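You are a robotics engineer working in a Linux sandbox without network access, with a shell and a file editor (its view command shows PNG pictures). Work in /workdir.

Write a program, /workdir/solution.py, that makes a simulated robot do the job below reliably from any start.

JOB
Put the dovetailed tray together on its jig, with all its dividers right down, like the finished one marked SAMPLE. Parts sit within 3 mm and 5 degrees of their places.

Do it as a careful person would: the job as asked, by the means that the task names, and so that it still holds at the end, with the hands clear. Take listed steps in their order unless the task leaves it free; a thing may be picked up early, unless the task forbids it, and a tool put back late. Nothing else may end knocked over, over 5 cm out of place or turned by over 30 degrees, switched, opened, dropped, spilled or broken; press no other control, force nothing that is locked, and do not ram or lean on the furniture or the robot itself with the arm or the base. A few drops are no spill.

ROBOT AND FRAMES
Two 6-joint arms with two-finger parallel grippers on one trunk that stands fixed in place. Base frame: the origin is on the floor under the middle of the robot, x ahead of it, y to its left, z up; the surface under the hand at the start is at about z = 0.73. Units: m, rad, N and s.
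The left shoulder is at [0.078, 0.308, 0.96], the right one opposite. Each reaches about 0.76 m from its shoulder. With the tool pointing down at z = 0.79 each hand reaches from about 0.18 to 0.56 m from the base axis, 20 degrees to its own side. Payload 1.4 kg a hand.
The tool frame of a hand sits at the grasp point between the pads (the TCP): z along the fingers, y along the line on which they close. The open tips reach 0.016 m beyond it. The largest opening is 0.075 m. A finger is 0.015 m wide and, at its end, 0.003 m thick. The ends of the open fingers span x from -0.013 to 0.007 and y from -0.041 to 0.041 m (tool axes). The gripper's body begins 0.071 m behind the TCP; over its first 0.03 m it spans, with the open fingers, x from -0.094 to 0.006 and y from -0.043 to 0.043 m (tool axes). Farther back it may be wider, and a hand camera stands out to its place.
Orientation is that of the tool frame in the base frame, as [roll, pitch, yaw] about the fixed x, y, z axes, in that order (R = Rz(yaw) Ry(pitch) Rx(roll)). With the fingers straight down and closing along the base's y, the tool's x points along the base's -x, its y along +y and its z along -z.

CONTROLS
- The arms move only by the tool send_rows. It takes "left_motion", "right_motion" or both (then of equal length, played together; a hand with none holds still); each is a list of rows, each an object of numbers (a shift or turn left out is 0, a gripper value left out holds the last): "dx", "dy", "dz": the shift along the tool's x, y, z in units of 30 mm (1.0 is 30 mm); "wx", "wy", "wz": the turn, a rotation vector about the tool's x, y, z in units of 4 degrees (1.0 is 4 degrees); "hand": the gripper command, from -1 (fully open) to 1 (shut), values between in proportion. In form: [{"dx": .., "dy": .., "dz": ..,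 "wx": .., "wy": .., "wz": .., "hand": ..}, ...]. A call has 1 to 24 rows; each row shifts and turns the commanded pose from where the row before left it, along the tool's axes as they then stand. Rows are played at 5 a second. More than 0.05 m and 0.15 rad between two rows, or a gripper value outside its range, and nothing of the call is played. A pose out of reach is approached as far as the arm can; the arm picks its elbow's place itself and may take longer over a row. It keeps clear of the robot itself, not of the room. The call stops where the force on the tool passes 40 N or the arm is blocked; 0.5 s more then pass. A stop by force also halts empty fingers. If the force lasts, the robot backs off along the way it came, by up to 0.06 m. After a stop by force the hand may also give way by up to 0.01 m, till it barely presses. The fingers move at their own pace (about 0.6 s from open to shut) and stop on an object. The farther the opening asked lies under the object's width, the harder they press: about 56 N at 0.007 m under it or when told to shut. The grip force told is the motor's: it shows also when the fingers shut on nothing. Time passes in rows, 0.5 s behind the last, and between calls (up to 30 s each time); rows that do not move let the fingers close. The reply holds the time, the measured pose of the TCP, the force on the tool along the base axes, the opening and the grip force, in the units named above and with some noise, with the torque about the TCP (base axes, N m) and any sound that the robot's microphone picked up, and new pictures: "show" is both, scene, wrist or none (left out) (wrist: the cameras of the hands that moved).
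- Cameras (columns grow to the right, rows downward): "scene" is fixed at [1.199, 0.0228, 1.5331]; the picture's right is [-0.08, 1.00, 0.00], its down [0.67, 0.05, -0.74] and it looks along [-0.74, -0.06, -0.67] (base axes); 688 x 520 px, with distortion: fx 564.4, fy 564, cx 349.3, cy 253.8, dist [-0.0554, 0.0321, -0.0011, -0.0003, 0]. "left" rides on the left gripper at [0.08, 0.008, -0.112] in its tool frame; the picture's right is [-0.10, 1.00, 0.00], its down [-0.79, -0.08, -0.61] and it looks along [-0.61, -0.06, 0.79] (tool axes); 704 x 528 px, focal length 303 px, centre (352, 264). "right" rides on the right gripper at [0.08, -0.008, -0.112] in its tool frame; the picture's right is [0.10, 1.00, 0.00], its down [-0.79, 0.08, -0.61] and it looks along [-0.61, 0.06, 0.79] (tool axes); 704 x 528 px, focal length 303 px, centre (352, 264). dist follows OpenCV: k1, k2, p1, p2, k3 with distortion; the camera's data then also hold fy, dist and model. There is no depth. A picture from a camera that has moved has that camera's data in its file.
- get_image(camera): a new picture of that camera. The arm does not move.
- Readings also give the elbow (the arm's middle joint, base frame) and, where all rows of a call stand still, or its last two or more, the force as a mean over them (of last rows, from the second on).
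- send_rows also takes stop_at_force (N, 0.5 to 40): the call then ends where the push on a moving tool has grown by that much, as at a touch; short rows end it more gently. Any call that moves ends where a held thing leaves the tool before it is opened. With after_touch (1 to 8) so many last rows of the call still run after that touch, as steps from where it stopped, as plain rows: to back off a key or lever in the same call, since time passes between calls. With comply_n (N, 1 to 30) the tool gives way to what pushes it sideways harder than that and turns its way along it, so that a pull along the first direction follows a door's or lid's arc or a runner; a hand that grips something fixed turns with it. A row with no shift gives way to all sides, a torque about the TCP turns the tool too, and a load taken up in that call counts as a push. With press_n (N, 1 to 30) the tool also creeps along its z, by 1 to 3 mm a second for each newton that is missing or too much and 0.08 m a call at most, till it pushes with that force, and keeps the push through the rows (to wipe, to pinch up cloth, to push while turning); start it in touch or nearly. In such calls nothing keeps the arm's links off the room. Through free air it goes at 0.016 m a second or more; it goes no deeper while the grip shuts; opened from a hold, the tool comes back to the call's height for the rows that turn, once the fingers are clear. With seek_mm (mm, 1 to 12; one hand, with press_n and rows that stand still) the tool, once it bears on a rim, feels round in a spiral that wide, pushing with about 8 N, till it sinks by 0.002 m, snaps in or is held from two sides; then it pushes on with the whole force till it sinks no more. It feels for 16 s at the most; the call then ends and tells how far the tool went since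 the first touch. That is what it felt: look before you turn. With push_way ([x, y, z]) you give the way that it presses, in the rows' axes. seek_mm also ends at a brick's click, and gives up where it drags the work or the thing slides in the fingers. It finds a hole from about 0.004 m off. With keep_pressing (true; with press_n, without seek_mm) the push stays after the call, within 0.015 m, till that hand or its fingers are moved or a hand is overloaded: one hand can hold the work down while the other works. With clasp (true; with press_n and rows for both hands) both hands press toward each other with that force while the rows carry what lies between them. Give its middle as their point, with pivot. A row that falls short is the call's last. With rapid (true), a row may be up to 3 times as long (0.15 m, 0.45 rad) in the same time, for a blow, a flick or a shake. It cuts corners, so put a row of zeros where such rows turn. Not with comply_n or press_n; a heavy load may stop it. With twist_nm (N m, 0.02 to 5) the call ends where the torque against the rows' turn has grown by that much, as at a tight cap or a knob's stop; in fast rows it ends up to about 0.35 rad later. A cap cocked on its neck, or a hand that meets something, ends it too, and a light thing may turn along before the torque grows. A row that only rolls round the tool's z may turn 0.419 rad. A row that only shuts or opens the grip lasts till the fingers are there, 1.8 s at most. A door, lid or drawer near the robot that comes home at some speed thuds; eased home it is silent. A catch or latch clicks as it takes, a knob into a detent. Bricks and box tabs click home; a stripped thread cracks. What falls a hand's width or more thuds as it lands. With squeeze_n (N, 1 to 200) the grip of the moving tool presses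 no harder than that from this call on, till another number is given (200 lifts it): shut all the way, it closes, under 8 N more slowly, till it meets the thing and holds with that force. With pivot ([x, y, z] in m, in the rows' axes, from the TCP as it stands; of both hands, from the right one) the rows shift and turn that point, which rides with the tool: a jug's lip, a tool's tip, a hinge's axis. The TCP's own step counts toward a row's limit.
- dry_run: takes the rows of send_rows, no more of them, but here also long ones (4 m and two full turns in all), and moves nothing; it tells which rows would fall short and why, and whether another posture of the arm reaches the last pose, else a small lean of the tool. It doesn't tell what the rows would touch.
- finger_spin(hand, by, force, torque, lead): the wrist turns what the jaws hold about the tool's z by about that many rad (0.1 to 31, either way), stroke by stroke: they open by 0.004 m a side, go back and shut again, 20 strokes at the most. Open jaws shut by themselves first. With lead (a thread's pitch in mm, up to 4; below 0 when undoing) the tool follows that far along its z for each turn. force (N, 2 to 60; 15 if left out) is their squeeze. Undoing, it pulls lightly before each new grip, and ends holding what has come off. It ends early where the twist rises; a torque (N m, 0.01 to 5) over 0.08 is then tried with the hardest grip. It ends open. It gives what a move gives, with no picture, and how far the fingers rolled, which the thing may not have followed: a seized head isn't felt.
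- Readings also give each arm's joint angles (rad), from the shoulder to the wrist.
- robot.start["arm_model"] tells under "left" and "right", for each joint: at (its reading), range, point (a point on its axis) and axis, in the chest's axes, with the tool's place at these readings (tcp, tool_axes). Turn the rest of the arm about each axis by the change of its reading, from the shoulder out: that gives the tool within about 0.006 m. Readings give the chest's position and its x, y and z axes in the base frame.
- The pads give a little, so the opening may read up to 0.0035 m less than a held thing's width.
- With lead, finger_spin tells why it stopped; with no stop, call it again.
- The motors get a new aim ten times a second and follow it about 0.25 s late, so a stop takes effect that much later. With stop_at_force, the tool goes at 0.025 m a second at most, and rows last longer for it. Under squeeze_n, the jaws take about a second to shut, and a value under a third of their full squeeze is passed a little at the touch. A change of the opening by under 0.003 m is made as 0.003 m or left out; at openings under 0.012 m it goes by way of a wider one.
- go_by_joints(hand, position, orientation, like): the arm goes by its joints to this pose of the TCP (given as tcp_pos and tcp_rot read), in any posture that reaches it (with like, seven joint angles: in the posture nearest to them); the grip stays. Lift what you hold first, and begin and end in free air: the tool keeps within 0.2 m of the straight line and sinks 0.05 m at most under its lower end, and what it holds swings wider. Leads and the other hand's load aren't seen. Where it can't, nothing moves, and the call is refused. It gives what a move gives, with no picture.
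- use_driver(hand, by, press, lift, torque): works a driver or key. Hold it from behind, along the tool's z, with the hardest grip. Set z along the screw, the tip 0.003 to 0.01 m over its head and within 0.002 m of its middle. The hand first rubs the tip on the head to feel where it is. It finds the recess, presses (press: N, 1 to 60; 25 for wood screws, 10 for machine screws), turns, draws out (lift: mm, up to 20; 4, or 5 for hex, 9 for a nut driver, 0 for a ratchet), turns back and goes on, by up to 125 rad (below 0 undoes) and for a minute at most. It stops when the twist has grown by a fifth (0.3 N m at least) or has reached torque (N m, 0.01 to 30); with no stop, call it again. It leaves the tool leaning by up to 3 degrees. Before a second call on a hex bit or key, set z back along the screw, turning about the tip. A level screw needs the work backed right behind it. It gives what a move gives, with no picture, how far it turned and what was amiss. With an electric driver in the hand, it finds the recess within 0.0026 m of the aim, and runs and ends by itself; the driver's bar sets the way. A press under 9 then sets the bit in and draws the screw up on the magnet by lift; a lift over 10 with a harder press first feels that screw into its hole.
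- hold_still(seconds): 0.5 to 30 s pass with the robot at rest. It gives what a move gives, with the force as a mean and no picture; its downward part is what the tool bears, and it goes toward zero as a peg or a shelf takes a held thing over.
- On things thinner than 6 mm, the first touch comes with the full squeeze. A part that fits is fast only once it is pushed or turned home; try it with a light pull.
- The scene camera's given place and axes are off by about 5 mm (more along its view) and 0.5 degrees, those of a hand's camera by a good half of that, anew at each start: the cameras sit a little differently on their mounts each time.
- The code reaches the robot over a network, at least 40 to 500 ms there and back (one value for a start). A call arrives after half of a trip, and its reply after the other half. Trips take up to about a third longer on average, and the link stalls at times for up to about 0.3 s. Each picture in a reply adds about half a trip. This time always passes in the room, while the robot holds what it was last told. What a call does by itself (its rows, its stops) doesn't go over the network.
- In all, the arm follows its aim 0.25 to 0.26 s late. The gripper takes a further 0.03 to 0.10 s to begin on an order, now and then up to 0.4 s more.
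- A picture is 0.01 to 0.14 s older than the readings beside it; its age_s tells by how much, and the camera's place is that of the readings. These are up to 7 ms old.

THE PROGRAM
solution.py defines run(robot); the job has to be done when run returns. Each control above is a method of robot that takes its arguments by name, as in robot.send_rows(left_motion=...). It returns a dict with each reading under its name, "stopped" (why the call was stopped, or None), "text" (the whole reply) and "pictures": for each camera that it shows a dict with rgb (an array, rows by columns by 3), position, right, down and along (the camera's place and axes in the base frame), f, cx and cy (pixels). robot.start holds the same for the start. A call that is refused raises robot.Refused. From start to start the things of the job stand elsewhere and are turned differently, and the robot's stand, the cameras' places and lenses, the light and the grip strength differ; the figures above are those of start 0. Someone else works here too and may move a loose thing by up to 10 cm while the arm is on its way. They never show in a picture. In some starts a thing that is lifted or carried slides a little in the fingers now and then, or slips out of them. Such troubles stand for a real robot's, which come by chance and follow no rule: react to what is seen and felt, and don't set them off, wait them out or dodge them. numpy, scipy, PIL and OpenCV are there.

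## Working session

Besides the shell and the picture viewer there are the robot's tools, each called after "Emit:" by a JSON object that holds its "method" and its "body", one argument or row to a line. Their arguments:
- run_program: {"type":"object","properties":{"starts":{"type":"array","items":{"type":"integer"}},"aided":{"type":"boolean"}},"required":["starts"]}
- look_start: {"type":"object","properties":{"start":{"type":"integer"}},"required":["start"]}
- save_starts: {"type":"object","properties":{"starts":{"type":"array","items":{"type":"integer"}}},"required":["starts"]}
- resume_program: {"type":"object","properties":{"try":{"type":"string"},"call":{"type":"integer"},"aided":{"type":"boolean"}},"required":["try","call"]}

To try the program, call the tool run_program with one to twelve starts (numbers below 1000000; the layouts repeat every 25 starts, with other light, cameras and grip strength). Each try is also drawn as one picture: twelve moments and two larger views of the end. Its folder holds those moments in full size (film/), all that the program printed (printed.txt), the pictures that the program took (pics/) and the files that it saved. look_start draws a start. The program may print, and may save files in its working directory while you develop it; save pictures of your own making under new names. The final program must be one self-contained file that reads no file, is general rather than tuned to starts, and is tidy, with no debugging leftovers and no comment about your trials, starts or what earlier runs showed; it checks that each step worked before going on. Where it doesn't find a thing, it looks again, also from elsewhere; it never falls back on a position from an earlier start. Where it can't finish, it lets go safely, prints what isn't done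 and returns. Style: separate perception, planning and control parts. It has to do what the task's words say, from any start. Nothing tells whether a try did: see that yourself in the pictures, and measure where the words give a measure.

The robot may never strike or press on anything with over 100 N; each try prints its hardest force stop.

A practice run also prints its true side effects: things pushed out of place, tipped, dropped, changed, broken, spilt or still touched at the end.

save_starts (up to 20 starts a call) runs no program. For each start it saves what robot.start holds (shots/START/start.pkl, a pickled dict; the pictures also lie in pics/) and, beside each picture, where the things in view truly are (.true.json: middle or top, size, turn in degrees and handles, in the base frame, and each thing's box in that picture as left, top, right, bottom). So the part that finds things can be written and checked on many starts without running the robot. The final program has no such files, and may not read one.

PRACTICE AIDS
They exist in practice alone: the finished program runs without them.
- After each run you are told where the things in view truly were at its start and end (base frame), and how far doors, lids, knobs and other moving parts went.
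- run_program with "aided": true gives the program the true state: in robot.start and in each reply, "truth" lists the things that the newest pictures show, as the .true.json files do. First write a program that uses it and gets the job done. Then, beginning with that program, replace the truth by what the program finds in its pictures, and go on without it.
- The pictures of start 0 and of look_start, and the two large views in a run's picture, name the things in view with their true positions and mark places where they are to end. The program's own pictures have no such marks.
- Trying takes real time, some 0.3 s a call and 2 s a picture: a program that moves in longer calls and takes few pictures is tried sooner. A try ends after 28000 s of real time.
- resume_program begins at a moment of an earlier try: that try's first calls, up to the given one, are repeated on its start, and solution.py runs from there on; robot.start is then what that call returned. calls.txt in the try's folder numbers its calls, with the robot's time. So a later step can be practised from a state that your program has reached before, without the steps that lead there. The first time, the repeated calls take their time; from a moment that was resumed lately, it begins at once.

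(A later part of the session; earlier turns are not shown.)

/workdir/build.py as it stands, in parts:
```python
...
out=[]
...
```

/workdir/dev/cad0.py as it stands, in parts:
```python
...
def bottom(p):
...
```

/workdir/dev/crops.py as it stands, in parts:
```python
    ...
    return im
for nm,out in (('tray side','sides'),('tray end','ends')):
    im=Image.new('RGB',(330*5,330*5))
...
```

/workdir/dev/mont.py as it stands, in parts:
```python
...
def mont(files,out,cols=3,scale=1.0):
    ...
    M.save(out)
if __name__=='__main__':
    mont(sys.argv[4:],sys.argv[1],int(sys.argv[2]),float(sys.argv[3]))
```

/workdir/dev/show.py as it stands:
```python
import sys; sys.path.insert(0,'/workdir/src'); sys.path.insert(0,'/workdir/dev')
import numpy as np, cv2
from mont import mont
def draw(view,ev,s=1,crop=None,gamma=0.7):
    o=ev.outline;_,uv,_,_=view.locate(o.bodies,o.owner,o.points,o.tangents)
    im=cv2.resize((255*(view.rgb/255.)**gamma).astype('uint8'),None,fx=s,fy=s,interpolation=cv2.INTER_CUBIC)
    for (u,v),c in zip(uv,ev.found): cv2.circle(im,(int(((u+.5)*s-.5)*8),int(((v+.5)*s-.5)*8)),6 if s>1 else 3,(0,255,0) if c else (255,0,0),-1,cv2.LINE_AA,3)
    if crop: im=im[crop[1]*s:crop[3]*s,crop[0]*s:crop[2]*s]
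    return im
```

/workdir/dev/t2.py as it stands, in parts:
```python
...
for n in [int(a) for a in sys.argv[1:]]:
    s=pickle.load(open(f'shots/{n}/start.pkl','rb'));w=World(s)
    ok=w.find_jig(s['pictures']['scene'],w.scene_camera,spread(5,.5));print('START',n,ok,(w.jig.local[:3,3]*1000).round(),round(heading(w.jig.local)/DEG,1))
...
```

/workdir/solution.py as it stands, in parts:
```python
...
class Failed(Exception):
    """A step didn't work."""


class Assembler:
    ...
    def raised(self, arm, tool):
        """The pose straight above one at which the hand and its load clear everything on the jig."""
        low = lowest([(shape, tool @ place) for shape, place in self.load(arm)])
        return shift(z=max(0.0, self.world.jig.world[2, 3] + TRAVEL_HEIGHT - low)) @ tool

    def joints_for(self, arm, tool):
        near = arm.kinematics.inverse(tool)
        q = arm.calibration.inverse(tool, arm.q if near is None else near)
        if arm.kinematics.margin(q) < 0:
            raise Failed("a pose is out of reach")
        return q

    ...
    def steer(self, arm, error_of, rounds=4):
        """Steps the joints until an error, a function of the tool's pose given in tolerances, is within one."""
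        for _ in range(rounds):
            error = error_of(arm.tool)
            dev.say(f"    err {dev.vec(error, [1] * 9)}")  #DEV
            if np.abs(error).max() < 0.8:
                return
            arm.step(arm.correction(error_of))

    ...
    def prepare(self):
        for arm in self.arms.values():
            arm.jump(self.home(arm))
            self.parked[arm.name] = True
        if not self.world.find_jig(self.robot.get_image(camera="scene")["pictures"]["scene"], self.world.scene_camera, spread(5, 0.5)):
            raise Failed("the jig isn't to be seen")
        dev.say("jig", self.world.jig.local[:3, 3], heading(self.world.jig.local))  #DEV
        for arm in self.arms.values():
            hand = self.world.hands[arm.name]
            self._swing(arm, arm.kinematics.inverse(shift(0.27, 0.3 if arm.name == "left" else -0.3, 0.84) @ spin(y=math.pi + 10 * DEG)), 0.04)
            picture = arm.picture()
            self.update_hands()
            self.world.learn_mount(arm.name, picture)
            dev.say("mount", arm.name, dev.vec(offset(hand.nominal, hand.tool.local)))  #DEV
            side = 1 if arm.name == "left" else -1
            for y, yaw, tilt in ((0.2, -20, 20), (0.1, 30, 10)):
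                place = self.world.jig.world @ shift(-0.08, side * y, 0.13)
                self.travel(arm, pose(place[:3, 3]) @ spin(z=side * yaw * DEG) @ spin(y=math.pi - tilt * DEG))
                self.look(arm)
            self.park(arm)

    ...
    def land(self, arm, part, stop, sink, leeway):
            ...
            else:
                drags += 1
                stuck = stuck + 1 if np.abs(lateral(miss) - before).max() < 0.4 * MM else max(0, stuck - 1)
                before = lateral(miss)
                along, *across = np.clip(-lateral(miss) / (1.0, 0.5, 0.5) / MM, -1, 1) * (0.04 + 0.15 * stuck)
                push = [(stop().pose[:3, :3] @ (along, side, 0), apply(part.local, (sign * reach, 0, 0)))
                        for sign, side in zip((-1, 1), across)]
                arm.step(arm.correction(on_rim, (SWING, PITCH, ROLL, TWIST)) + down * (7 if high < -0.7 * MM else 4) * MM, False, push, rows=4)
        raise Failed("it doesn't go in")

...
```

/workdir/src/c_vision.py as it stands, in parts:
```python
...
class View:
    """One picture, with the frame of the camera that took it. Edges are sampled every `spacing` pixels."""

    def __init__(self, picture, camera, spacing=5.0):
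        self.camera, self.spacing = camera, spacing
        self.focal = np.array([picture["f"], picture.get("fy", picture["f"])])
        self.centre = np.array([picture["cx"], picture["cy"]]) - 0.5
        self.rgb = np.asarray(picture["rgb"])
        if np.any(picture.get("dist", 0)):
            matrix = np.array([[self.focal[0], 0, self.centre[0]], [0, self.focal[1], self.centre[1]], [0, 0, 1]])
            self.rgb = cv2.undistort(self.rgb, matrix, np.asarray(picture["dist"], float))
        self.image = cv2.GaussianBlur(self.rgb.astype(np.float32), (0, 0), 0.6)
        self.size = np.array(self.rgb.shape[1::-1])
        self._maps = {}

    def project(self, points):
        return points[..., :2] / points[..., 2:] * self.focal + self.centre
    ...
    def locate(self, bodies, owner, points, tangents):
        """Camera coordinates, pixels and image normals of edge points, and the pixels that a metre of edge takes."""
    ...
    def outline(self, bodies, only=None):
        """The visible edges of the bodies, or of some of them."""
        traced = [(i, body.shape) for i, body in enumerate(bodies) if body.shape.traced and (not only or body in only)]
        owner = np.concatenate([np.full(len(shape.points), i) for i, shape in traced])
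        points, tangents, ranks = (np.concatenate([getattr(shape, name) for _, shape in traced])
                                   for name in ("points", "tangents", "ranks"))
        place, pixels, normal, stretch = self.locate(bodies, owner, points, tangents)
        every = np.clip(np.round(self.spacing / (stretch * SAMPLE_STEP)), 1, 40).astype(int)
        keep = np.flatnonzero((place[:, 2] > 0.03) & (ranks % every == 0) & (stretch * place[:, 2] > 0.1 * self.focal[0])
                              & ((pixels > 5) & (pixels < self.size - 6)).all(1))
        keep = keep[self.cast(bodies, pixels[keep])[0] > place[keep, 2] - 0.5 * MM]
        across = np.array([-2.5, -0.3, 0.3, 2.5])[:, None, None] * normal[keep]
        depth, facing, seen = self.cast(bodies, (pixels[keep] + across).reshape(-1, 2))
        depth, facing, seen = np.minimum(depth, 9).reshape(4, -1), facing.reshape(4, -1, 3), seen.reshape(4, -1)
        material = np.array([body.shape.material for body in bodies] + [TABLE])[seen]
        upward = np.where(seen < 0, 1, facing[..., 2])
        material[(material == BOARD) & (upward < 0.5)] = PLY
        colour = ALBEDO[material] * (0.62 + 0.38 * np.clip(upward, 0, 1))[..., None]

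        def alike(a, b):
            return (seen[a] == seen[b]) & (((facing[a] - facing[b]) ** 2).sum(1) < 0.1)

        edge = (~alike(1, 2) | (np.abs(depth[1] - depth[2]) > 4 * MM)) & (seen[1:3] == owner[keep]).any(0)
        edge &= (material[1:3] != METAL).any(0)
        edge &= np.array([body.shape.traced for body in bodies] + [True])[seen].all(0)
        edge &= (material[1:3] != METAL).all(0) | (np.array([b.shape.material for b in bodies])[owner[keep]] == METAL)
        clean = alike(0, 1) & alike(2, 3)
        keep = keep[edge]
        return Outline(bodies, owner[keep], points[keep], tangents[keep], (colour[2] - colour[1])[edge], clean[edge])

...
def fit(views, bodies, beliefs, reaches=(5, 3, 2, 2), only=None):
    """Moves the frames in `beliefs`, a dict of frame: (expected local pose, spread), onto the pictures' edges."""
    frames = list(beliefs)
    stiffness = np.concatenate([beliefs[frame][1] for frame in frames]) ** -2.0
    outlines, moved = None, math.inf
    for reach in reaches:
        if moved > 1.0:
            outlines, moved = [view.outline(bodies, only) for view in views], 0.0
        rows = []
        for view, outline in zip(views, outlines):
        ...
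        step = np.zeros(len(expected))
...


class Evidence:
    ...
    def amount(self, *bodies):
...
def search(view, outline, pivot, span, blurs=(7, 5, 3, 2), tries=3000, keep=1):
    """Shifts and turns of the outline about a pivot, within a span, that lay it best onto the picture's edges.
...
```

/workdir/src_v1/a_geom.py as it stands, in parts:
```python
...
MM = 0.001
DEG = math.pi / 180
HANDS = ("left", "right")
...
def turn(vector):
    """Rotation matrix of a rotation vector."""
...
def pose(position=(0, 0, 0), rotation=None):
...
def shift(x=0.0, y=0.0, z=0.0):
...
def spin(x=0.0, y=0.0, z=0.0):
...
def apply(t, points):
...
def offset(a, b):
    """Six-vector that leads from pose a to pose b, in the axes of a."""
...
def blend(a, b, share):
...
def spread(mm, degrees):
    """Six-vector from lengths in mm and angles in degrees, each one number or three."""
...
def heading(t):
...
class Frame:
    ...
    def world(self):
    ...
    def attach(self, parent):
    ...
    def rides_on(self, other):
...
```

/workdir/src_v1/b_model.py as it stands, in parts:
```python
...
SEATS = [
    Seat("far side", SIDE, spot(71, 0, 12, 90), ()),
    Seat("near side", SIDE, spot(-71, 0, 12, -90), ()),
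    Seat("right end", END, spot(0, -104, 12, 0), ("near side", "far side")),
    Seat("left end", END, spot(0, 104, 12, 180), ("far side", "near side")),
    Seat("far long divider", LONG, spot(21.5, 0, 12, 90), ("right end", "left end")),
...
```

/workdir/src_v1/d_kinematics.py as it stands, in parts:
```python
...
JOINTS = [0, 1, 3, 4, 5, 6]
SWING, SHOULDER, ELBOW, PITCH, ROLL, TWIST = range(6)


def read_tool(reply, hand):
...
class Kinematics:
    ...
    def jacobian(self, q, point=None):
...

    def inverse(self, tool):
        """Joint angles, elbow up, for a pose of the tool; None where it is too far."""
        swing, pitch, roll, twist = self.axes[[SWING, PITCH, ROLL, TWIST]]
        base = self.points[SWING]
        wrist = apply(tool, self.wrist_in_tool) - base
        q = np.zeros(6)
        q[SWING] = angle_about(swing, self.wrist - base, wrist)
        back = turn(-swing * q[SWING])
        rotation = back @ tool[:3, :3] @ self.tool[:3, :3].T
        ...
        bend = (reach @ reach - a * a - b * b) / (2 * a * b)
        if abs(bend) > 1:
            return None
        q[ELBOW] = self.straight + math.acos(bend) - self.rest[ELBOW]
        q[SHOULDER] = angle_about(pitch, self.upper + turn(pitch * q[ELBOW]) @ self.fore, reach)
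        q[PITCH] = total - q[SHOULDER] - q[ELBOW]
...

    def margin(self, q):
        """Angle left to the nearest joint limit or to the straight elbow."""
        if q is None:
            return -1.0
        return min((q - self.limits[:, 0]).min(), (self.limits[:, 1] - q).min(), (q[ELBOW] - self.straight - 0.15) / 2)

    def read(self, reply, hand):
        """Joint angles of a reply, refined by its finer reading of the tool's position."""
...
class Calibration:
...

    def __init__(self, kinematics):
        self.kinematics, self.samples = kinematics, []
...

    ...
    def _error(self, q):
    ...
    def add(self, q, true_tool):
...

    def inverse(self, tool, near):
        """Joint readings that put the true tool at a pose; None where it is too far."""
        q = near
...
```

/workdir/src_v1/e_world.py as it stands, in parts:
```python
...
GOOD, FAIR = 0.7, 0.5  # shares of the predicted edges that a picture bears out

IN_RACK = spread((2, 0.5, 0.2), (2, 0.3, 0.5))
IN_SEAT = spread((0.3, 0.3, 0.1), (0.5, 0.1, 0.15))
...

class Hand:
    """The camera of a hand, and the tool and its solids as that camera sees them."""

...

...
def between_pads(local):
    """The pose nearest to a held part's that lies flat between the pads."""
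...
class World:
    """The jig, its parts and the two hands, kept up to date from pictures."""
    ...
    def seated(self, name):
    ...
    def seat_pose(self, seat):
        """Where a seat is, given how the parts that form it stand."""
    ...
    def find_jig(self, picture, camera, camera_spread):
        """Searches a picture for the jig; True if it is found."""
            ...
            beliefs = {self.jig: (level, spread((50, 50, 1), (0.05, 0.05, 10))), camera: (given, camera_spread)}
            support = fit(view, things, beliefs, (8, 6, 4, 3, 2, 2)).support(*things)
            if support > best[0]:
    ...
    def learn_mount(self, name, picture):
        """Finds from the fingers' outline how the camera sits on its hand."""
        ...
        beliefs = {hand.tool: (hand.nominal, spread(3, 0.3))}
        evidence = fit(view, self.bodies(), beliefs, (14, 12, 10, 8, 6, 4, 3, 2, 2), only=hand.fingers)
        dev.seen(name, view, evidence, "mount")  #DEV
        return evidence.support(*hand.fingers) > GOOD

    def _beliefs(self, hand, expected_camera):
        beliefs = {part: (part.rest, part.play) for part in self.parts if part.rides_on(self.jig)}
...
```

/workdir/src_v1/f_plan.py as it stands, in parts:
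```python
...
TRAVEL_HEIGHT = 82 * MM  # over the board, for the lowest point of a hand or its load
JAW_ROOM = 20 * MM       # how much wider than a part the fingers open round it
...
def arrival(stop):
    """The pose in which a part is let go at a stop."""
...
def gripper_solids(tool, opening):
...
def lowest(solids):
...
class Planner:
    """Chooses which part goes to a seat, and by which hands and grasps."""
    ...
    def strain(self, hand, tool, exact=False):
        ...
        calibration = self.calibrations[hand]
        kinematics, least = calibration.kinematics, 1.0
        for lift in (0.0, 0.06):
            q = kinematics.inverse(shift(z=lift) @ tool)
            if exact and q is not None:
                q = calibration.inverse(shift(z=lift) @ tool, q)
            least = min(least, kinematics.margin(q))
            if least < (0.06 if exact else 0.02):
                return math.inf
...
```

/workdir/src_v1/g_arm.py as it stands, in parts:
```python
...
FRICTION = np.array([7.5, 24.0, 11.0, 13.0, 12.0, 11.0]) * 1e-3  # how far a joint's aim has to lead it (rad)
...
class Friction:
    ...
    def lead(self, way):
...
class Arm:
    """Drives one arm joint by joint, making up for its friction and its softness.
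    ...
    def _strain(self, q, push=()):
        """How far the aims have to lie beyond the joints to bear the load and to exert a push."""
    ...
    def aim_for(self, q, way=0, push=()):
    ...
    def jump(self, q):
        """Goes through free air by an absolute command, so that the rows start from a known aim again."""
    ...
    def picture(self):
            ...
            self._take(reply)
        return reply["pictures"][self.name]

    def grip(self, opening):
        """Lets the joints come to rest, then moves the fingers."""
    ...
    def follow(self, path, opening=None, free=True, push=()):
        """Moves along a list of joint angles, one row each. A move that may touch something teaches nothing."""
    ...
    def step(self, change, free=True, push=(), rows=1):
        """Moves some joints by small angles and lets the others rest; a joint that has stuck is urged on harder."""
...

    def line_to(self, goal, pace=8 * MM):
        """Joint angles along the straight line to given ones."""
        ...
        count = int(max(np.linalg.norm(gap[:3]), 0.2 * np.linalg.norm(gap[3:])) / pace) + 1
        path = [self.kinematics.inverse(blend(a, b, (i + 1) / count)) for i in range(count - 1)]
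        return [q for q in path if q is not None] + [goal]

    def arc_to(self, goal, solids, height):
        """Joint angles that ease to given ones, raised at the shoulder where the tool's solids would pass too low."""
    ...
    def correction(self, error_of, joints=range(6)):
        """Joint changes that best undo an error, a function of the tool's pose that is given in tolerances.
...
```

```bash
cd /workdir && python - <<'E'
p='/workdir/src/c_vision.py';t=open(p).read()
t=t.replace('''    """One picture, with the frame of the camera that took it. Edges are sampled every `spacing` pixels."""

    def __init__(self, picture, camera, spacing=5.0):
        self.camera, self.spacing = camera, spacing
''','''    """One picture, with the frame of the camera that took it.

    Edges are sampled every `spacing` pixels, on the bodies named in `subjects` or else on all.
    """

    def __init__(self, picture, camera, spacing=5.0, subjects=None):
        self.camera, self.spacing, self.subjects = camera, spacing, subjects
''')
t=t.replace('''        traced = [(i, body.shape) for i, body in enumerate(bodies) if body.shape.traced and (not only or body in only)]
''','''        only = only or self.subjects or bodies
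        traced = [(i, body.shape) for i, body in enumerate(bodies) if body.shape.traced and body in only]
''')
open(p,'w').write(t)

p='/workdir/src/d_kinematics.py';t=open(p).read()
t=t.replace('''        """Joint angles, elbow up, for a pose of the tool; None where it is too far."""''','''        """Joint angles, elbow up, for a pose of the tool; where it is too far, the arm stretches toward it."""''')
t=t.replace('''        if abs(bend) > 1:
            return None
        q[ELBOW] = self.straight + math.acos(bend) - self.rest[ELBOW]
''','''        q[ELBOW] = self.straight + math.acos(np.clip(bend, -1, math.cos(LEAST_BEND))) - self.rest[ELBOW]
''')
t=t.replace('''        if q is None:
            return -1.0
        return min((q - self.limits[:, 0]).min(), (self.limits[:, 1] - q).min(), (q[ELBOW] - self.straight - 0.15) / 2)''','''        return min((q - self.limits[:, 0]).min(), (self.limits[:, 1] - q).min(),
                   (q[ELBOW] - self.straight - LEAST_BEND) / 2)''')
t=t.replace("SWING, SHOULDER, ELBOW, PITCH, ROLL, TWIST = range(6)\n","SWING, SHOULDER, ELBOW, PITCH, ROLL, TWIST = range(6)\nLEAST_BEND = 0.15  # of the elbow\n")
a=t.index("    def inverse(self, tool, near):")
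t=t[:a]+'''    def inverse(self, tool):
        """Joint readings that put the true tool at a pose."""
        q = self.kinematics.inverse(tool)
        for _ in range(4):
            error = self._error(q)
            q = self.kinematics.inverse(pose(tool[:3, 3] - error[:3], turn(-error[3:]) @ tool[:3, :3]))
        return q
'''
open(p,'w').write(t)

p='/workdir/src/f_plan.py';t=open(p).read()
t=t.replace('''        kinematics, least = calibration.kinematics, 1.0
        for lift in (0.0, 0.06):
            q = kinematics.inverse(shift(z=lift) @ tool)
            if exact and q is not None:
                q = calibration.inverse(shift(z=lift) @ tool, q)
            least = min(least, kinematics.margin(q))
''','''        kinematics, least = calibration.kinematics, 1.0
        for lift in (0.0, 0.06):
            least = min(least, kinematics.margin((calibration if exact else kinematics).inverse(shift(z=lift) @ tool)))
''')
open(p,'w').write(t)

p='/workdir/src/g_arm.py';t=open(p).read()
t=t.replace('''        path = [self.kinematics.inverse(blend(a, b, (i + 1) / count)) for i in range(count - 1)]
        return [q for q in path if q is not None] + [goal]
''','''        return [self.kinematics.inverse(blend(a, b, (i + 1) / count)) for i in range(count - 1)] + [goal]
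''')
t=t.replace('''    def line_to(''','''    def bear(self, pushes):
        """Exerts a series of pushes, one row each, from where the joints stand."""
        idle = self._strain(self.q)
        self.play([self.aim_for(self.q, np.clip((self._strain(self.q, push) - idle) / (0.5 * FRICTION), -1, 1), push)
                   for push in pushes])

    def line_to(''')
t=t.replace('''        return reply["pictures"][self.name]
''','''        dev.truth(reply)  #DEV
        return reply["pictures"][self.name]
''')
open(p,'w').write(t)

p='/workdir/src/e_world.py';t=open(p).read()
a=t.index("IN_RACK =");b=t.index("class Hand:")
t=t[:a]+'''# How closely a part keeps to where it is expected ...
IN_RACK = spread((2, 0.5, 0.2), (2, 0.3, 0.5))
IN_SEAT = spread((0.3, 0.3, 0.1), (0.5, 0.1, 0.15))
IN_HAND = spread((0.6, 0.4, 0.6), (0.6, 0.4, 0.3))
STANDING = spread((4, 4, 0.3), (1, 0.2, 3))
UNSURE = spread((5, 5, 5), (5, 3, 4))
# ... and how far off it is looked for when it isn't there.
SLID = spread((15, 0.4, 15), (0.5, 15, 0.3))
STRAYED = spread((10, 10, 20), (15, 8, 6))


class Part(Frame):
    """A loose part, expected at `rest` within `play`."""

    def __init__(self, kind, local, parent):
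        super().__init__(local, parent, kind.shape)
        self.kind, self.seat = kind, None
        self.rest, self.play = local, IN_RACK

    def expect(self, parent, play, rest=None):
        self.attach(parent)
        self.rest, self.play = self.local if rest is None else rest, play


'''+t[b:]
t=t.replace("support = fit(view, things,","support = fit([view], things,").replace("evidence = fit(view, self.bodies(), beliefs, (14","evidence = fit([view], self.bodies(), beliefs, (14")
t=t.replace('dev.seen(name, view, evidence, "mount")','dev.seen(name, [view], evidence, "mount")')
a=t.index("    def _beliefs(")
t=t[:a]+'''    def _locate_hand(self, view, hand):
        """Fits a hand's camera to the jig and what rests on it; False if the picture doesn't show them."""
        bodies, resting, expected = self.bodies(), self.resting(), hand.camera.local

        def fit_from(guess, reaches):
            hand.camera.local = guess
            evidence = fit([view], bodies, {hand.camera: (expected, spread(10, 3))}, reaches, resting)
            return evidence.support(*resting) * evidence.amount(*resting) ** 0.2, evidence, hand.camera.local

        fits = [fit_from(expected, (8, 5, 3))]
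        if fits[0][1].support(*resting) < GOOD or hand.sightings < 2:
            hand.camera.local = expected
            wrist = hand.tool.world @ shift(-0.04, 0, -0.2)
            span = spread(12, 8) if hand.sightings < 2 else spread(8, 3)
            fits += [fit_from(inverse(move) @ expected, (7, 5, 3, 2))
                     for move in search(view, view.outline(bodies, resting), wrist, span, tries=8000, keep=3)]
        _, evidence, found = max(fits, key=lambda candidate: candidate[0])
        seen = evidence.support(*resting) > FAIR - 0.1 and evidence.amount(*resting) > 25
        hand.camera.local = found if seen else expected
        hand.sightings += seen
        if not seen: dev.seen("", [view], evidence, "lost")  #DEV
        return seen

    def _review(self, views, part, pivot, span, lead):
        """Keeps a part where it is expected, unless the pictures show it elsewhere by a clear lead."""
        bodies, last = self.bodies(), part.local
        held = not part.rides_on(self.jig)

        def fit_from(guess, belief, reaches):
            part.local = guess
            evidence = fit(views, bodies, {part: belief}, reaches, [part])
            return evidence.merit(part), evidence.support(part), part.local

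        merit, support, kept = fit_from(last if held else part.rest, (part.rest, part.play), (4, 3, 2))
        guesses = [last]
        if support < GOOD:
            part.local, to_parent = last, inverse(part.parent.world)
            guesses += [to_parent @ move @ part.world
                        for view in views for move in search(view, view.outline(bodies, [part]), pivot, span, keep=2)]
        best = max((fit_from(guess, (between_pads(guess) if held else guess, np.minimum(span, UNSURE)), (5, 3, 2))
                    for guess in guesses), key=lambda candidate: candidate[0])
        dev.say(f"    review {merit:.1f}/{support:.2f} other {best[0]:.1f}/{best[1]:.2f} {dev.vec(offset(kept, best[2]))}")  #DEV
        part.local = kept
        if best[0] > merit + lead * (abs(merit) + 30) and best[1] > FAIR - 0.1:
            dev.say("  !! moved", dev.vec(offset(part.rest, best[2])))  #DEV
            part.local = best[2]
            part.expect(part.parent, *((IN_HAND, between_pads(part.local)) if held else (UNSURE,)))

    def track(self, name, picture, overview=None, doubted=None):
        """Updates a hand's true pose and the parts in view; None if the picture doesn't show the jig.

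        An overview from the scene camera adds a second sight of the held part, or of a doubted one.
        """
        hand = self.hands[name]
        views, expected = [View(picture, hand.camera)], hand.camera.local
        if not self._locate_hand(views[0], hand):
            return None
        part = doubted or hand.held
        if overview:
            views.append(View(overview, self.scene_camera, 3.0, [part]))
        if doubted:
            self._review(views, part, part.world, STRAYED, 0.05)
        elif overview:
            self._review(views, part, hand.tool.world, SLID, 0.15)
        beliefs = {part: (part.rest, part.play) for part in self.parts if part.rides_on(self.jig) or part is hand.held}
        beliefs[self.bottom] = (np.eye(4), spread((0.5, 0.5, 0.05), (0.03, 0.03, 0.2)))
        beliefs[hand.camera] = (expected, spread(10, 3))
        evidence = fit(views, self.bodies(), beliefs, (3, 2, 2))
        dev.seen(name, views, evidence, "")  #DEV
        return evidence
'''
open(p,'w').write(t)
E
cat > src/h_skills.py <<'E'
from g_arm import *


# ============================================================================
# Control: moving a hand by sight
# ============================================================================

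class Failed(Exception):
    """A step didn't work."""


class Pilot:
    """Moves one hand about the jig, and keeps it and the world up to date from pictures."""

    def __init__(self, robot, world, name):
        self.robot, self.world, self.name = robot, world, name
        self.arm, self.hand = Arm(robot, name), world.hands[name]
        self.side = 1 if name == "left" else -1
        self.home = self.arm.kinematics.inverse(shift(0.3, 0.42 * self.side, 0.9) @ spin(y=math.pi))
        self.parked = False
        self.partner = None

    def update(self):
        for pilot in (self, self.partner):
            pilot.hand.move(pilot.arm.tool, pilot.arm.opening)

    def overview(self):
        reply = self.robot.get_image(camera="scene")
        dev.truth(reply)  #DEV
        return reply["pictures"]["scene"]

    def look(self, twice=False, doubted=None):
        """Learns from the hand's camera where the hand and the parts are; `twice` adds the scene camera."""
        picture = self.arm.picture()
        overview = self.overview() if twice or doubted else None
        self.update()
        before = self.arm.tool  #DEV
        dev.snapshot(self.world, self.name, picture, overview, doubted)  #DEV
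        evidence = self.world.track(self.name, picture, overview, doubted)
        if evidence:
            self.arm.calibration.add(self.arm.q, self.hand.tool.world)
            dev.looked(self, evidence, doubted or self.hand.held, offset(before, self.hand.tool.world), globals())  #DEV
        return evidence

    def solids(self):
        """The solids of the hand and of what it holds, in the tool's frame."""
        held = self.hand.held
        return gripper_solids(np.eye(4), self.arm.opening) + ([(held.shape, held.local)] if held else [])

    def raised(self, tool):
        """The pose straight above one at which the hand and its load clear everything on the jig."""
        low = lowest([(shape, tool @ place) for shape, place in self.solids()])
        return shift(z=max(0.0, self.world.jig.world[2, 3] + TRAVEL_HEIGHT - low)) @ tool

    def joints_for(self, tool):
        q = self.arm.calibration.inverse(tool)
        if self.arm.kinematics.margin(q) < -0.05:
            raise Failed("a pose is out of reach")
        return q

    def slide(self, tool, pace=8 * MM, free=True, push=()):
        self.arm.follow(self.arm.line_to(self.joints_for(tool), pace), free=free, push=push)

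    def rise(self, free=True):
        self.slide(self.raised(self.arm.tool), free=free)

    def swing(self, goal, opening=None):
        self.parked = False
        self.arm.follow(self.arm.arc_to(goal, self.solids(), self.world.jig.world[2, 3] + TRAVEL_HEIGHT), opening)

    def travel(self, tool, opening=None):
        self.partner.park()
        self.swing(self.joints_for(tool), opening)

    def park(self):
        if not self.parked:
            self.swing(self.home)
            self.parked = True

    def steer(self, error_of, rounds=4):
        """Steps the joints until an error, a function of the tool's pose given in tolerances, is within one."""
        for _ in range(rounds):
            error = error_of(self.arm.tool)
            dev.say(f"    err {dev.vec(error, [1] * 9)}")  #DEV
            if np.abs(error).max() < 0.8:
                return
            self.arm.step(self.arm.correction(error_of))

    def align(self, error_of, looks=3):
        """Looks and steers by turns; returns the largest error that is left, in tolerances."""
        for _ in range(looks):
            if self.look() and np.abs(error_of(self.arm.tool)).max() < 1:
                break
            self.steer(error_of)
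        dev.say(f"    aligned {dev.vec(error_of(self.arm.tool), [1] * 9)}")  #DEV
        return np.abs(error_of(self.arm.tool)).max()

    def holding(self):
        """Whether the jaws stand as wide as the held part is thick."""
        return self.hand.held is not None and -3.5 * MM < self.arm.opening - self.hand.held.kind.thickness < 2 * MM

    def pick(self, part, grasp):
        """Grips a part and lifts it clear."""
        def error_at(lift, tolerance):
            def error_of(tool):
                upright = pose(part.world[:3, 3]) @ spin(z=heading(part.world)) if part.world[2, 2] > 0.99 else part.world
                return offset(shift(z=lift) @ upright @ grasp.tool, tool) / tolerance
            return error_of

        self.travel(self.raised(part.world @ grasp.tool), part.kind.thickness + JAW_ROOM)
        self.look()
        self.slide(shift(z=32 * MM) @ part.world @ grasp.tool)
        if self.align(error_at(32 * MM, spread((5, 4, 7), (2, 3, 2)))) > 2:
            raise Failed("the hand doesn't get over the part")
        self.slide(part.world @ grasp.tool)
        if self.align(error_at(0.0, spread((2.5, 2, 2.5), (1.5, 2, 1.2)))) > 3:
            raise Failed("the fingers don't get round the part")
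        lying = part.local, part.parent
        part.attach(self.hand.tool)
        self.arm.grip(0.0)
        dev.say(f"  gripped {self.arm.opening * 1000:.1f} {self.arm.reply[self.name + '_finger_force']}")  #DEV
        self.hand.held = part
        if not self.holding():
            self.hand.held = None
            part.local, part.parent = lying
            raise Failed("the fingers missed the part")
        part.local = between_pads(part.local)
        part.expect(self.hand.tool, IN_HAND)
        self.arm.burden = [(np.array([0, 0, part.kind.weight]), apply(part.local, (0, 0, part.kind.height / 2)))]
        self.rise(free=False)
        self.look(twice=True)

    def release(self):
        part, self.arm.burden = self.hand.held, []
        self.update()
        part.expect(self.world.bottom, UNSURE)
        self.hand.held = None
        self.arm.grip(part.kind.thickness + RELEASE_ROOM)


class Landing:
    """Lowers a held part onto a stop, or by `sink` into it, dragging it over the rim where it misses."""

    HOVER = 6 * MM

    def __init__(self, pilot, stop, sink):
        self.pilot, self.arm, self.part = pilot, pilot.arm, pilot.hand.held
        self.stop, self.sink, self.reach = stop, sink, self.part.kind.reach

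    def tool_at(self, height):
        return shift(z=height) @ arrival(self.stop()._replace(short=0.0)) @ inverse(self.part.local)

    def misfit(self, tool=None):
        """How far the foot is off: along itself, across at either end, in height over the mouth at either end, and in lean."""
        stop, foot = self.stop(), shift(z=self.part.shape.low[2])
        tool = self.arm.tool if tool is None else tool
        x, y, z, lean, pitch, yaw = offset(stop.pose @ foot, tool @ self.part.local @ foot @ spin(x=-stop.lean))
        ends = np.array([-self.reach, self.reach])
        return x, y + yaw * ends, z - self.sink - pitch * ends, lean

    def _force(self, along, across, down, where):
        """A push in the stop's axes, at a place between the ends (-1 to 1) of the foot."""
        return self.stop().pose[:3, :3] @ (along, across, -down), apply(self.part.local, (where * self.reach, 0, 0))

    def _fall(self):
        """How the foot moves, in the stop's axes, as the shoulder alone turns."""
        foot = (self.arm.tool @ self.part.local)[:3, 3]
        return self.stop().pose[:3, :3].T @ self.arm.kinematics.jacobian(self.arm.q, foot)[:3, SHOULDER]

    def _down(self, distance):
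        return -np.eye(6)[SHOULDER] * distance / self._fall()[2]

    def _error_in_air(self, tool):
        along, across, heights, lean = self.misfit(tool)
        fall = self._fall()
        drift = fall / fall[2] * heights.mean()
        return np.r_[(along - drift[0]) / 1.2, (across - drift[1]) / 0.8, (heights[0] - heights[1]) / 4,
                     (heights.mean() - self.HOVER) / 5, lean / DEG * MM / 2] / MM / (1 if self.sink else 2.5)

    def _error_on_rim(self, tool):
        along, across, heights, lean = self.misfit(tool)
        return np.r_[along / 0.7, across / 0.3, (heights[0] - heights[1]) / 6, lean / DEG * MM / 2] / MM

    def _look(self):
        self.pilot.look(twice=True)
        along, across, heights, lean = self.misfit()
        dev.say(f"  land: lat {dev.vec([along, *across], [1000] * 3)} h {dev.vec(heights, [1000] * 2)} roll {lean / DEG:.1f}")  #DEV
        return along, across, heights

    def _drag(self, along, across, stuck):
        """Draws the foot over the rim toward the mouth, the harder the longer it has stuck."""
        force = 0.04 + 0.15 * stuck
        along = np.clip(-along / MM, -1, 1) * force
        push = [self._force(along, np.clip(-2 * miss / MM, -1, 1) * force, 0, end) for miss, end in zip(across, (-1, 1))]
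        self.arm.step(self.arm.correction(self._error_on_rim, (SWING, PITCH, ROLL, TWIST)) + self._down(4 * MM), False, push, rows=4)

    def _work_in(self, heights, tries):
        """Presses on the higher end and toward the lower one, and rocks the part to and fro."""
        higher = np.sign(heights[1] - heights[0]) if abs(heights[1] - heights[0]) > 1.2 * MM else 0
        rock, pushes = 0.3 + 0.35 * tries, []
        for row in range(10):
            phase, ramp = row * math.pi / 4, min(1.0, (row + 1) / 3) * (row < 8)
            along = -higher * (1.2 + 0.4 * tries) if higher else rock * math.cos(phase) * (-1) ** tries
            pushes.append([self._force(along * ramp, rock * math.sin(phase) * ramp, min(2.0, 0.7 * (row + 1)), higher)])
        dev.say(f"    work in {higher} {tries}")  #DEV
        self.arm.bear(pushes)

    def _touch_down(self):
        """Steers the part over the mouth and lowers it; returns how it has come to rest."""
        for looks in range(8):
            along, across, heights = self._look()
            if heights.min() < 0.8 * MM:
                break
            if np.abs(self._error_in_air(self.arm.tool)[:4]).max() > 1 + 0.25 * looks:
                self.pilot.steer(self._error_in_air)
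            else:
                drop = self._down(heights.max() + 4 * MM)
                self.arm.follow([self.arm.q + drop * share for share in (0.25, 0.5, 0.75, 1)], free=False)
        return along, across, heights

    def _enter(self, along, across, heights):
        """Gets both ends into the mouth; False if the part has gone astray or doesn't go in."""
        before, stuck, tries = np.full(3, math.inf), 0, 0
        for _ in range(10):
            astray = max(abs(along), np.abs(across).max())
            if astray > (2.5 if heights.min() < -3 * MM else 4.5) * MM or tries > 3:
                return False
            if heights.max() < -3 * MM:
                return True
            stuck = stuck + 1 if np.abs(np.r_[along, across] - before).max() < 0.4 * MM else max(0, stuck - 1)
            before = np.r_[along, across]
            sunk = heights < -1.5 * MM
            if (abs(along) < 1.5 * MM or sunk.any()) and ((np.abs(across) < 0.8 * MM) | sunk).all():
                self._work_in(heights, tries)
                tries += 1
            else:
                self._drag(along, across, stuck)
            along, across, heights = self._look()
        return False

    def _push_home(self):
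        """Sinks the part as far as its stop asks; False if it turns out not to be in its seat."""
        short = self.stop().short
        for force in (0.0 if short else 1.0, 2.5, 5.0):
            self.pilot.slide(self.tool_at(short - 1 * MM), 5 * MM, False, [self._force(0, 0, force, 0)])
            along, across, heights = self._look()
            if max(abs(along), np.abs(across).max()) > 3 * MM:
                return False
            if heights.max() + self.sink < (short + 3 * MM if short else 1.5 * MM):
                break
        return True

    def run(self):
        self.pilot.travel(self.pilot.raised(self.tool_at(self.sink)))
        self.pilot.look(twice=True)
        for attempt in range(6):
            if attempt:
                self.pilot.slide(shift(z=self.HOVER - self.misfit()[2].min()) @ self.arm.tool, 5 * MM, False)
            self.pilot.slide(self.tool_at(self.sink + self.HOVER + 2 * MM))
            along, across, heights = self._touch_down()
            if heights.min() < 0.8 * MM and (not self.sink or self._enter(along, across, heights) and self._push_home()):
                return
            dev.say("  !! landing again")  #DEV
        raise Failed("it doesn't go in")


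# ============================================================================
# The job
# ============================================================================

class Assembler:
    def __init__(self, robot):
        self.robot = robot
        self.world = World(robot.start)
        self.pilots = {name: Pilot(robot, self.world, name) for name in HANDS}
        for pilot, partner in itertools.permutations(self.pilots.values()):
            pilot.partner = partner
        self.planner = Planner(self.world, {name: pilot.arm.calibration for name, pilot in self.pilots.items()})

    def prepare(self):
        """Finds the jig, and learns how each hand and its camera truly stand."""
        for pilot in self.pilots.values():
            pilot.arm.jump(pilot.home)
            pilot.parked = True
        if not any(self.world.find_jig(pilot.overview(), self.world.scene_camera, spread(5, 0.5)) for _ in range(3)):
            raise Failed("the jig isn't to be seen")
        dev.say("jig", self.world.jig.local[:3, 3], heading(self.world.jig.local))  #DEV
        for pilot in self.pilots.values():
            pilot.swing(pilot.arm.kinematics.inverse(shift(0.27, 0.3 * pilot.side, 0.84) @ spin(y=math.pi + 10 * DEG)), 0.04)
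            picture = pilot.arm.picture()
            pilot.update()
            self.world.learn_mount(pilot.name, picture)
            dev.say("mount", pilot.name, dev.vec(offset(pilot.hand.nominal, pilot.hand.tool.local)))  #DEV
            for y, yaw, tilt in ((0.2, -20, 20), (0.1, 30, 10)):
                place = self.world.jig.world @ shift(-0.08, pilot.side * y, 0.13)
                pilot.travel(pose(place[:3, 3]) @ spin(z=pilot.side * yaw * DEG) @ spin(y=math.pi - tilt * DEG))
                pilot.look()
            pilot.park()

    def stand_up(self, pilot, part, stop):
        """Tips a side that was put in at a lean upright, with the finger that it leans on."""
        way = math.copysign(1, stop.lean)
        finger = -math.copysign(1, way * pilot.arm.tool[:3, 1] @ stop.pose[:3, 1])
        tip = np.array([0, finger * pilot.arm.opening / 2, 12 * MM])
        begin = pilot.arm.tool
        goal = apply(inverse(stop.pose) @ begin, tip)
        for beyond in (1.5, 4, 7):
            goal[1] = way * (beyond * MM - part.kind.thickness / 2)
            pilot.steer(lambda tool: np.r_[(apply(inverse(stop.pose) @ tool, tip) - goal) / (4 * MM, 1.2 * MM, 4 * MM),
                                           offset(begin, tool)[3:] / (8 * DEG, 4 * DEG, 2 * DEG)], 3)
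            if self.check(pilot, part, stop.pose, IN_SEAT):
                break

    def check(self, pilot, part, place, play):
        """Looks whether a part stands at a place."""
        part.expect(self.world.bottom, play, inverse(self.world.bottom.world) @ place)
        rest = part.rest
        evidence = pilot.look(doubted=part)
        dev.say(f"  check {dev.vec(offset(rest, part.local))} {evidence and evidence.support(part):.2f}")  #DEV
        return bool(evidence) and evidence.support(part) > FAIR - 0.1 and np.abs(offset(rest, part.local) / spread(2, (3, 1, 1))).max() < 1

    def carry(self, part, leg, seat):
        """Takes a part to its seat or, without one, to the leg's set-down."""
        pilot = self.pilots[leg.hand]
        dev.say(f"== {seat.name if seat else 'set down'} {leg.hand} cost {leg.cost:.1f} grasp {dev.vec(offset(np.eye(4), leg.grasp.tool))} lean {leg.stop.lean / DEG:.0f} short {leg.stop.short}")  #DEV
        pilot.pick(part, leg.grasp)
        if not seat:
            Landing(pilot, lambda: leg.stop, 0.0).run()
            pilot.release()
            pilot.rise()
            self.check(pilot, part, pose(np.r_[part.world[:2, 3], leg.stop.pose[2, 3]]) @ spin(z=heading(part.world)), STANDING)
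            return
        flip = spin(z=0 if (inverse(leg.stop.pose) @ self.world.seat_pose(seat))[0, 0] > 0 else math.pi)
        landing = Landing(pilot, lambda: leg.stop._replace(pose=self.world.seat_pose(seat) @ flip), seat.kind.sink)
        landing.run()
        pilot.release()
        if abs(leg.stop.lean) > 4 * DEG and not self.check(pilot, part, landing.stop().pose, IN_SEAT):
            self.stand_up(pilot, part, landing.stop())
        pilot.rise()
        if not self.check(pilot, part, self.world.bottom.world @ seat.spot @ flip, IN_SEAT):
            raise Failed("it isn't seated")
        part.expect(self.world.bottom, IN_SEAT, seat.spot)
        part.local, part.seat = part.local @ flip, seat

    def recover(self):
        """Frees both hands after a step has failed."""
        for pilot in self.pilots.values():
            if pilot.hand.held:
                raise Failed("a part is still in the hand")
            if not pilot.parked:
                pilot.arm.grip(max(pilot.arm.opening, 0.02))
                pilot.rise(free=False)

    def fill(self, seat):
        for _ in range(4):
            parts = [part for part in self.world.parts if part.kind is seat.kind and not part.seat]
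            route = self.planner.route(seat, [part for part in parts if part.parent is not self.world.jig] or parts)
            if not route:
                raise Failed("no hand reaches")
            part, legs = route
            try:
                for leg in legs:
                    self.carry(part, leg, seat if leg is legs[-1] else None)
                return
            except (Failed, Interrupted) as trouble:
                print(f"{seat.name}: {trouble}")
                dev.say("  !! trouble", trouble)  #DEV
                self.recover()
        raise Failed("too many attempts")


def run(robot):
    dev.start(robot)  #DEV
    job = Assembler(robot)
    try:
        if dev.restore(job, globals()): job.prepare = lambda: None  #DEV
        job.prepare()
        for seat in SEATS:
            if job.world.seated(seat.name): continue  #DEV
            dev.save(job, globals(), SEATS.index(seat))  #DEV
            job.fill(seat)
        for pilot in job.pilots.values():
            pilot.park()
    except (Failed, Interrupted, robot.Refused) as trouble:
        print(f"Gave up: {trouble}")
        dev.say("  !! gave up", trouble)  #DEV
    except Exception: dev.crash()  #DEV
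    missing = [seat.name for seat in SEATS if not job.world.seated(seat.name)]
    print("Not done: " + ", ".join(missing) if missing else "The tray is assembled.")
    dev.end()  #DEV
E
sed -i 's/^JAW_ROOM = 20 \* MM .*/JAW_ROOM = 20 * MM       # how much wider than a part the fingers open round it\nRELEASE_ROOM = 14 * MM   # and to let it go/' src/f_plan.py
cat > dev/devlog.py <<'E'
import pickle,os,time,traceback,numpy as np
ON=False;N=0;LOG=[];robot=None;T0=time.time();TRUTH=[];JIG=None;CK=None;SNAP=None
def start(r):
    """On a resumed try, puts the original start back and returns the checkpoint."""
    global ON,robot,CK,NOW,JIG
    ON=True;robot=r;os.makedirs('dbg',exist_ok=True);CK=None
    if r.start['clock']>1:
        path=open('/workdir/dev/resume.txt').read().strip()
        NOW=r.start;CK=pickle.load(open(path,'rb'));r.start=pickle.load(open(os.path.dirname(path)+'/start.pkl','rb'))
    pickle.dump(r.start,open('start.pkl','wb'))
    th=things(r.start.get('truth'))
    s=[t['centre'] for t in th if t['name']=='tray side']
    if s: JIG=np.array([s[0][0]-.03,max(c[1] for c in s)-.34,.75])
def things(t):
    if not t: return []
    if isinstance(t,dict): t=t['things'] if 'things' in t else [x for v in t.values() for x in things(v)]
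    return t
def truth(reply):
    global TRUTH
    try:
        t=things(reply.get('truth'))
        if t: TRUTH=t
    except Exception: say(traceback.format_exc())
def state(w):
    fr=[w.jig,w.bottom,w.scene_camera]+w.parts+[f for h in w.hands.values() for f in (h.camera,h.tool,*h.fingers)]
    return dict(local=[f.local for f in fr],parts=[(fr.index(p.parent),p.rest,p.play,p.seat and p.seat.name) for p in w.parts],
                hands={n:(h.sightings,w.parts.index(h.held) if h.held else None) for n,h in w.hands.items()})
def load(w,S,g):
    fr=[w.jig,w.bottom,w.scene_camera]+w.parts+[f for h in w.hands.values() for f in (h.camera,h.tool,*h.fingers)]
    for f,l in zip(fr,S['local']): f.local=l
    for p,(par,rest,play,seat) in zip(w.parts,S['parts']):
        p.parent=fr[par];p.rest=rest;p.play=next((g[k] for k in ('IN_RACK','IN_SEAT','IN_HAND','STANDING','UNSURE') if np.array_equal(g[k],play)),play)
        p.seat=next((s for s in g['SEATS'] if s.name==seat),None)
    for n,h in w.hands.items():
        h.sightings,i=S['hands'][n];h.held=None if i is None else w.parts[i]
def pack(p):
    import cv2
    return p and {**{k:v for k,v in p.items() if k!='rgb'},'rgb':cv2.imencode('.jpg',np.asarray(p['rgb']),[1,96,cv2.IMWRITE_JPEG_SAMPLING_FACTOR,cv2.IMWRITE_JPEG_SAMPLING_FACTOR_444])[1]}
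def unpack(p):
    import cv2
    return p and {**p,'rgb':cv2.imdecode(p['rgb'],1)}
def snapshot(w,name,picture,overview,doubted):
    global SNAP
    if ON: SNAP=dict(state=state(w),name=name,picture=pack(picture),overview=pack(overview),doubted=w.parts.index(doubted) if doubted else None,truth=TRUTH,jig=JIG)
def save(job,g,tag):
    S=dict(state=state(job.world),pilots={n:(p.parked,p.arm.aim,p.arm.q,p.arm.opening,p.arm.friction.__dict__,{k:v for k,v in p.arm.calibration.__dict__.items() if k!='kinematics'}) for n,p in job.pilots.items()})
    pickle.dump(S,open(f'ck_{tag}.pkl','wb'));say(f'CHECKPOINT {tag} t={max(p.arm.reply["clock"] for p in job.pilots.values()):.1f} real={time.time()-T0:.0f}')
def restore(job,g):
    if not CK: return False
    load(job.world,CK['state'],g)
    for n,p in job.pilots.items():
        a=p.arm;p.parked,a.aim,a.q,a.opening,f,c=CK['pilots'][n];a.friction.__dict__.update(f);a.calibration.__dict__.update(c)
    p.update();return True
def say(*a):
    if ON=='print': print(*a)
    elif ON:
        with open('dev.txt','a') as f: print(*a,file=f)
def vec(v,k=(1000,1000,1000,57.3,57.3,57.3)): return '['+' '.join(f'{x*y:.1f}' for x,y in zip(v,k))+']'
def mr(v): return '['+' '.join(f'{x*1000:.0f}' for x in v)+']'
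def log(*a):
    if ON: LOG.append(a)
def error(w,part,TRUTH,JIG):
    """estimate minus truth, in the part's axes: centre (mm), yaw (deg); then estimated and true tilt"""
    if JIG is None or not part: return None
    P=np.linalg.inv(w.jig.world)@part.world;c=(P@np.r_[(part.shape.low+part.shape.high)/2,1])[:3]
    ts=[t for t in TRUTH if t['name'].endswith(part.kind.name)]
    if not ts: return None
    t=min(ts,key=lambda t:np.linalg.norm(np.array(t['centre'])-JIG-c))
    d=P[:3,:3].T@(c-(np.array(t['centre'])-JIG));yaw=(np.degrees(np.arctan2(P[1,0],P[0,0]))-t['yaw']+45)%90-45
    return np.r_[d*1000,yaw,np.degrees(np.arccos(min(1,P[2,2]))),t.get('tilt',0)]
def looked(p,ev,part,surprise,g):
    w=p.world;s=f"  pic {N} t={p.arm.reply['clock']:.0f} {ev.support(*w.resting()):.2f}/{ev.amount(*w.resting()):.0f} surprise {vec(surprise)}"
    if part:
        s+=f" part {ev.support(part):.2f}/{ev.amount(part):.0f} {vec(g['offset'](part.rest,part.local))}"
        try:
            e=error(w,part,TRUTH,JIG)
            if e is not None: s+=' ERR '+vec(e,[1]*6)
        except Exception: say(traceback.format_exc())
    say(s);log("look",p.name,p.arm.q.copy(),p.hand.tool.world,N)
def seen(name,views,ev,tag):
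    global N,LAST,SNAP
    if not ON: return
    N+=1;out=[];i=0
    for view,o in zip(views,ev.outlines):
        _,uv,_,_=view.locate(o.bodies,o.owner,o.points,o.tangents)
        out.append((pack({'rgb':view.rgb})['rgb'] if SNAP is None or len(out) else None,uv.astype('f4'),ev.found[i:i+len(uv)]));i+=len(uv)
    LAST=dict(SNAP or {},views=out);SNAP=None
    if ON is True: pickle.dump(LAST,open(f'dbg/{N:03d}.pkl','wb'))
    if tag: say(f'  pic {N} {name} {tag} {ev.support(*ev.outlines[0].bodies):.2f}')
def crash():
    say('!! CRASH',traceback.format_exc());print('crash',traceback.format_exc()[-300:])
def end():
    if ON: pickle.dump(LOG,open('log.pkl','wb'))
E
cat > dev/v.py <<'E'
"""v.py RUN cols scale n1 n2 ... -> pics/a.png ; n followed by s shows the scene view (cropped)"""
import sys,pickle,glob,cv2,numpy as np
from mont import mont
def render(D,k,s,label):
    j,uv,found=D['views'][k];im=cv2.imdecode(D['picture']['rgb'] if j is None else j,1)
    if k:
        c=np.clip(np.median(uv,axis=0) if len(uv) else [350,330],[118,88],[688-118,520-88]).astype(int)
        im=im[c[1]-88:c[1]+88,c[0]-117:c[0]+117];uv=uv-(c-[117,88]);s*=3
    im=cv2.resize((255*(im/255.)**.75).astype('uint8'),None,fx=s,fy=s,interpolation=cv2.INTER_CUBIC)
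    for (u,v),c in zip(uv,found): cv2.circle(im,(int(((u+.5)*s-.5)*8),int(((v+.5)*s-.5)*8)),6 if s>1.3 else 3,(0,255,0) if c else (255,0,0),-1,cv2.LINE_AA,3)
    cv2.putText(im,label,(4,16),0,.5,(255,0,0),1,cv2.LINE_AA);return im
if __name__=='__main__':
    run=glob.glob(f'/workdir/runs/{sys.argv[1]}')[0] if glob.glob(f'/workdir/runs/{sys.argv[1]}') else glob.glob(f'/workdir/runs/{sys.argv[1]}*')[0];s=float(sys.argv[3]);ims=[]
    for n in sys.argv[4:]:
        k=int(n.endswith('s'));n=int(n.rstrip('s'))
        f=f'{run}/dbg/{n:03d}.pkl' if n>0 else sorted(glob.glob(run+'/dbg/*.pkl'))[n]
        ims.append(render(pickle.load(open(f,'rb')),k,s,f[-7:-4]))
    mont(ims,'/workdir/pics/a.png',int(sys.argv[2]))
E
cat > dev/s.sh <<'E'
#!/bin/bash
# s.sh RUN N : last N key lines
d=/workdir/runs/$1; [ -d $d ] || d=$(ls -d /workdir/runs/$1* | head -1)
grep -E "CHECK|==|land:|check|work in|STOP|lost|!!" $d/dev.txt | cut -c1-150 | sed 's/  land: lat//; s/roll/r/' | tail -${2:-30}
E
cat dev/mont.py; python build.py && cat dev/t2.py | head -30; df -h /workdir | tail -1
```

```text
import sys
from PIL import Image, ImageDraw
def mont(files,out,cols=3,scale=1.0):
    ims=[Image.open(f).convert('RGB') if isinstance(f,str) else Image.fromarray(f) for f in files]
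    W=int(max(i.width for i in ims)*scale);H=int(max(i.height for i in ims)*scale)
    rows=(len(ims)+cols-1)//cols
    M=Image.new('RGB',(W*cols,H*rows))
    for k,(i,f) in enumerate(zip(ims,files)):
        i=i.resize((int(i.width*scale),int(i.height*scale)),Image.LANCZOS)
        if isinstance(f,str): ImageDraw.Draw(i).text((3,3),f.split('/')[-1],fill=(255,0,0))
        M.paste(i,((k%cols)*W,(k//cols)*H))
    M.save(out)
if __name__=='__main__':
    mont(sys.argv[4:],sys.argv[1],int(sys.argv[2]),float(sys.argv[3]))
1612 lines
from show import *
import time,pickle,json,glob
from f_plan import *
def gdesc(kind,g):
    T=g.tool@shift(x=-3*MM);f=T[0,0]<0
    return f"{'A' if f else 'B'} u={T[0,3]*1000*(1 if f else -1):.0f} tilt={np.degrees(np.arcsin(T[0,2]))*(1 if f else -1):.0f} d={(kind.height-T[2,3])*1000:.0f}"
for n in [int(a) for a in sys.argv[1:]]:
    s=pickle.load(open(f'shots/{n}/start.pkl','rb'));w=World(s)
    ok=w.find_jig(s['pictures']['scene'],w.scene_camera,spread(5,.5));print('START',n,ok,(w.jig.local[:3,3]*1000).round(),round(heading(w.jig.local)/DEG,1))
    P=Planner(w,{h:Calibration(Kinematics(s,h)) for h in HANDS})
    for seat in SEATS:
        t=time.time();r=P.route(seat,[p for p in w.parts if p.kind is seat.kind and not p.seat])
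        if not r: print(seat.name,'NO ROUTE');part=[p for p in w.parts if p.kind is seat.kind and not p.seat][0]
        else:
            part,legs=r
            print(f'{seat.name:18s} y={part.local[1,3]*1000:.0f}',' | '.join(f"{l.hand} {gdesc(seat.kind,l.grasp)} yaw={heading(l.stop.pose)/DEG:.0f} lean={l.stop.lean/DEG:.0f} sh={l.stop.short*1000:.0f} c={l.cost:.1f}" for l in legs),f'{time.time()-t:.1f}s')
        part.leave(w.bottom,IN_SEAT,seat.spot);part.seat=seat
/dev/vda        252G  2.4G   79G   3% /
```

```bash
cd /workdir && python -m pyflakes solution.py 2>&1 | head; sed -i 's/part.leave(w.bottom,IN_SEAT,seat.spot)/part.expect(w.bottom,IN_SEAT,seat.spot);part.local=seat.spot/' dev/t2.py; PYTHONPATH=dev:src python dev/t2.py 14 6 2>&1 | tail -24
```

```text
python3.13: No module named pyflakes
Traceback (most recent call last):
  File "/workdir/dev/t2.py", line 1, in <module>
    from show import *
  File "/workdir/dev/show.py", line 2, in <module>
    import numpy as np, cv2
ModuleNotFoundError: No module named 'cv2'
```

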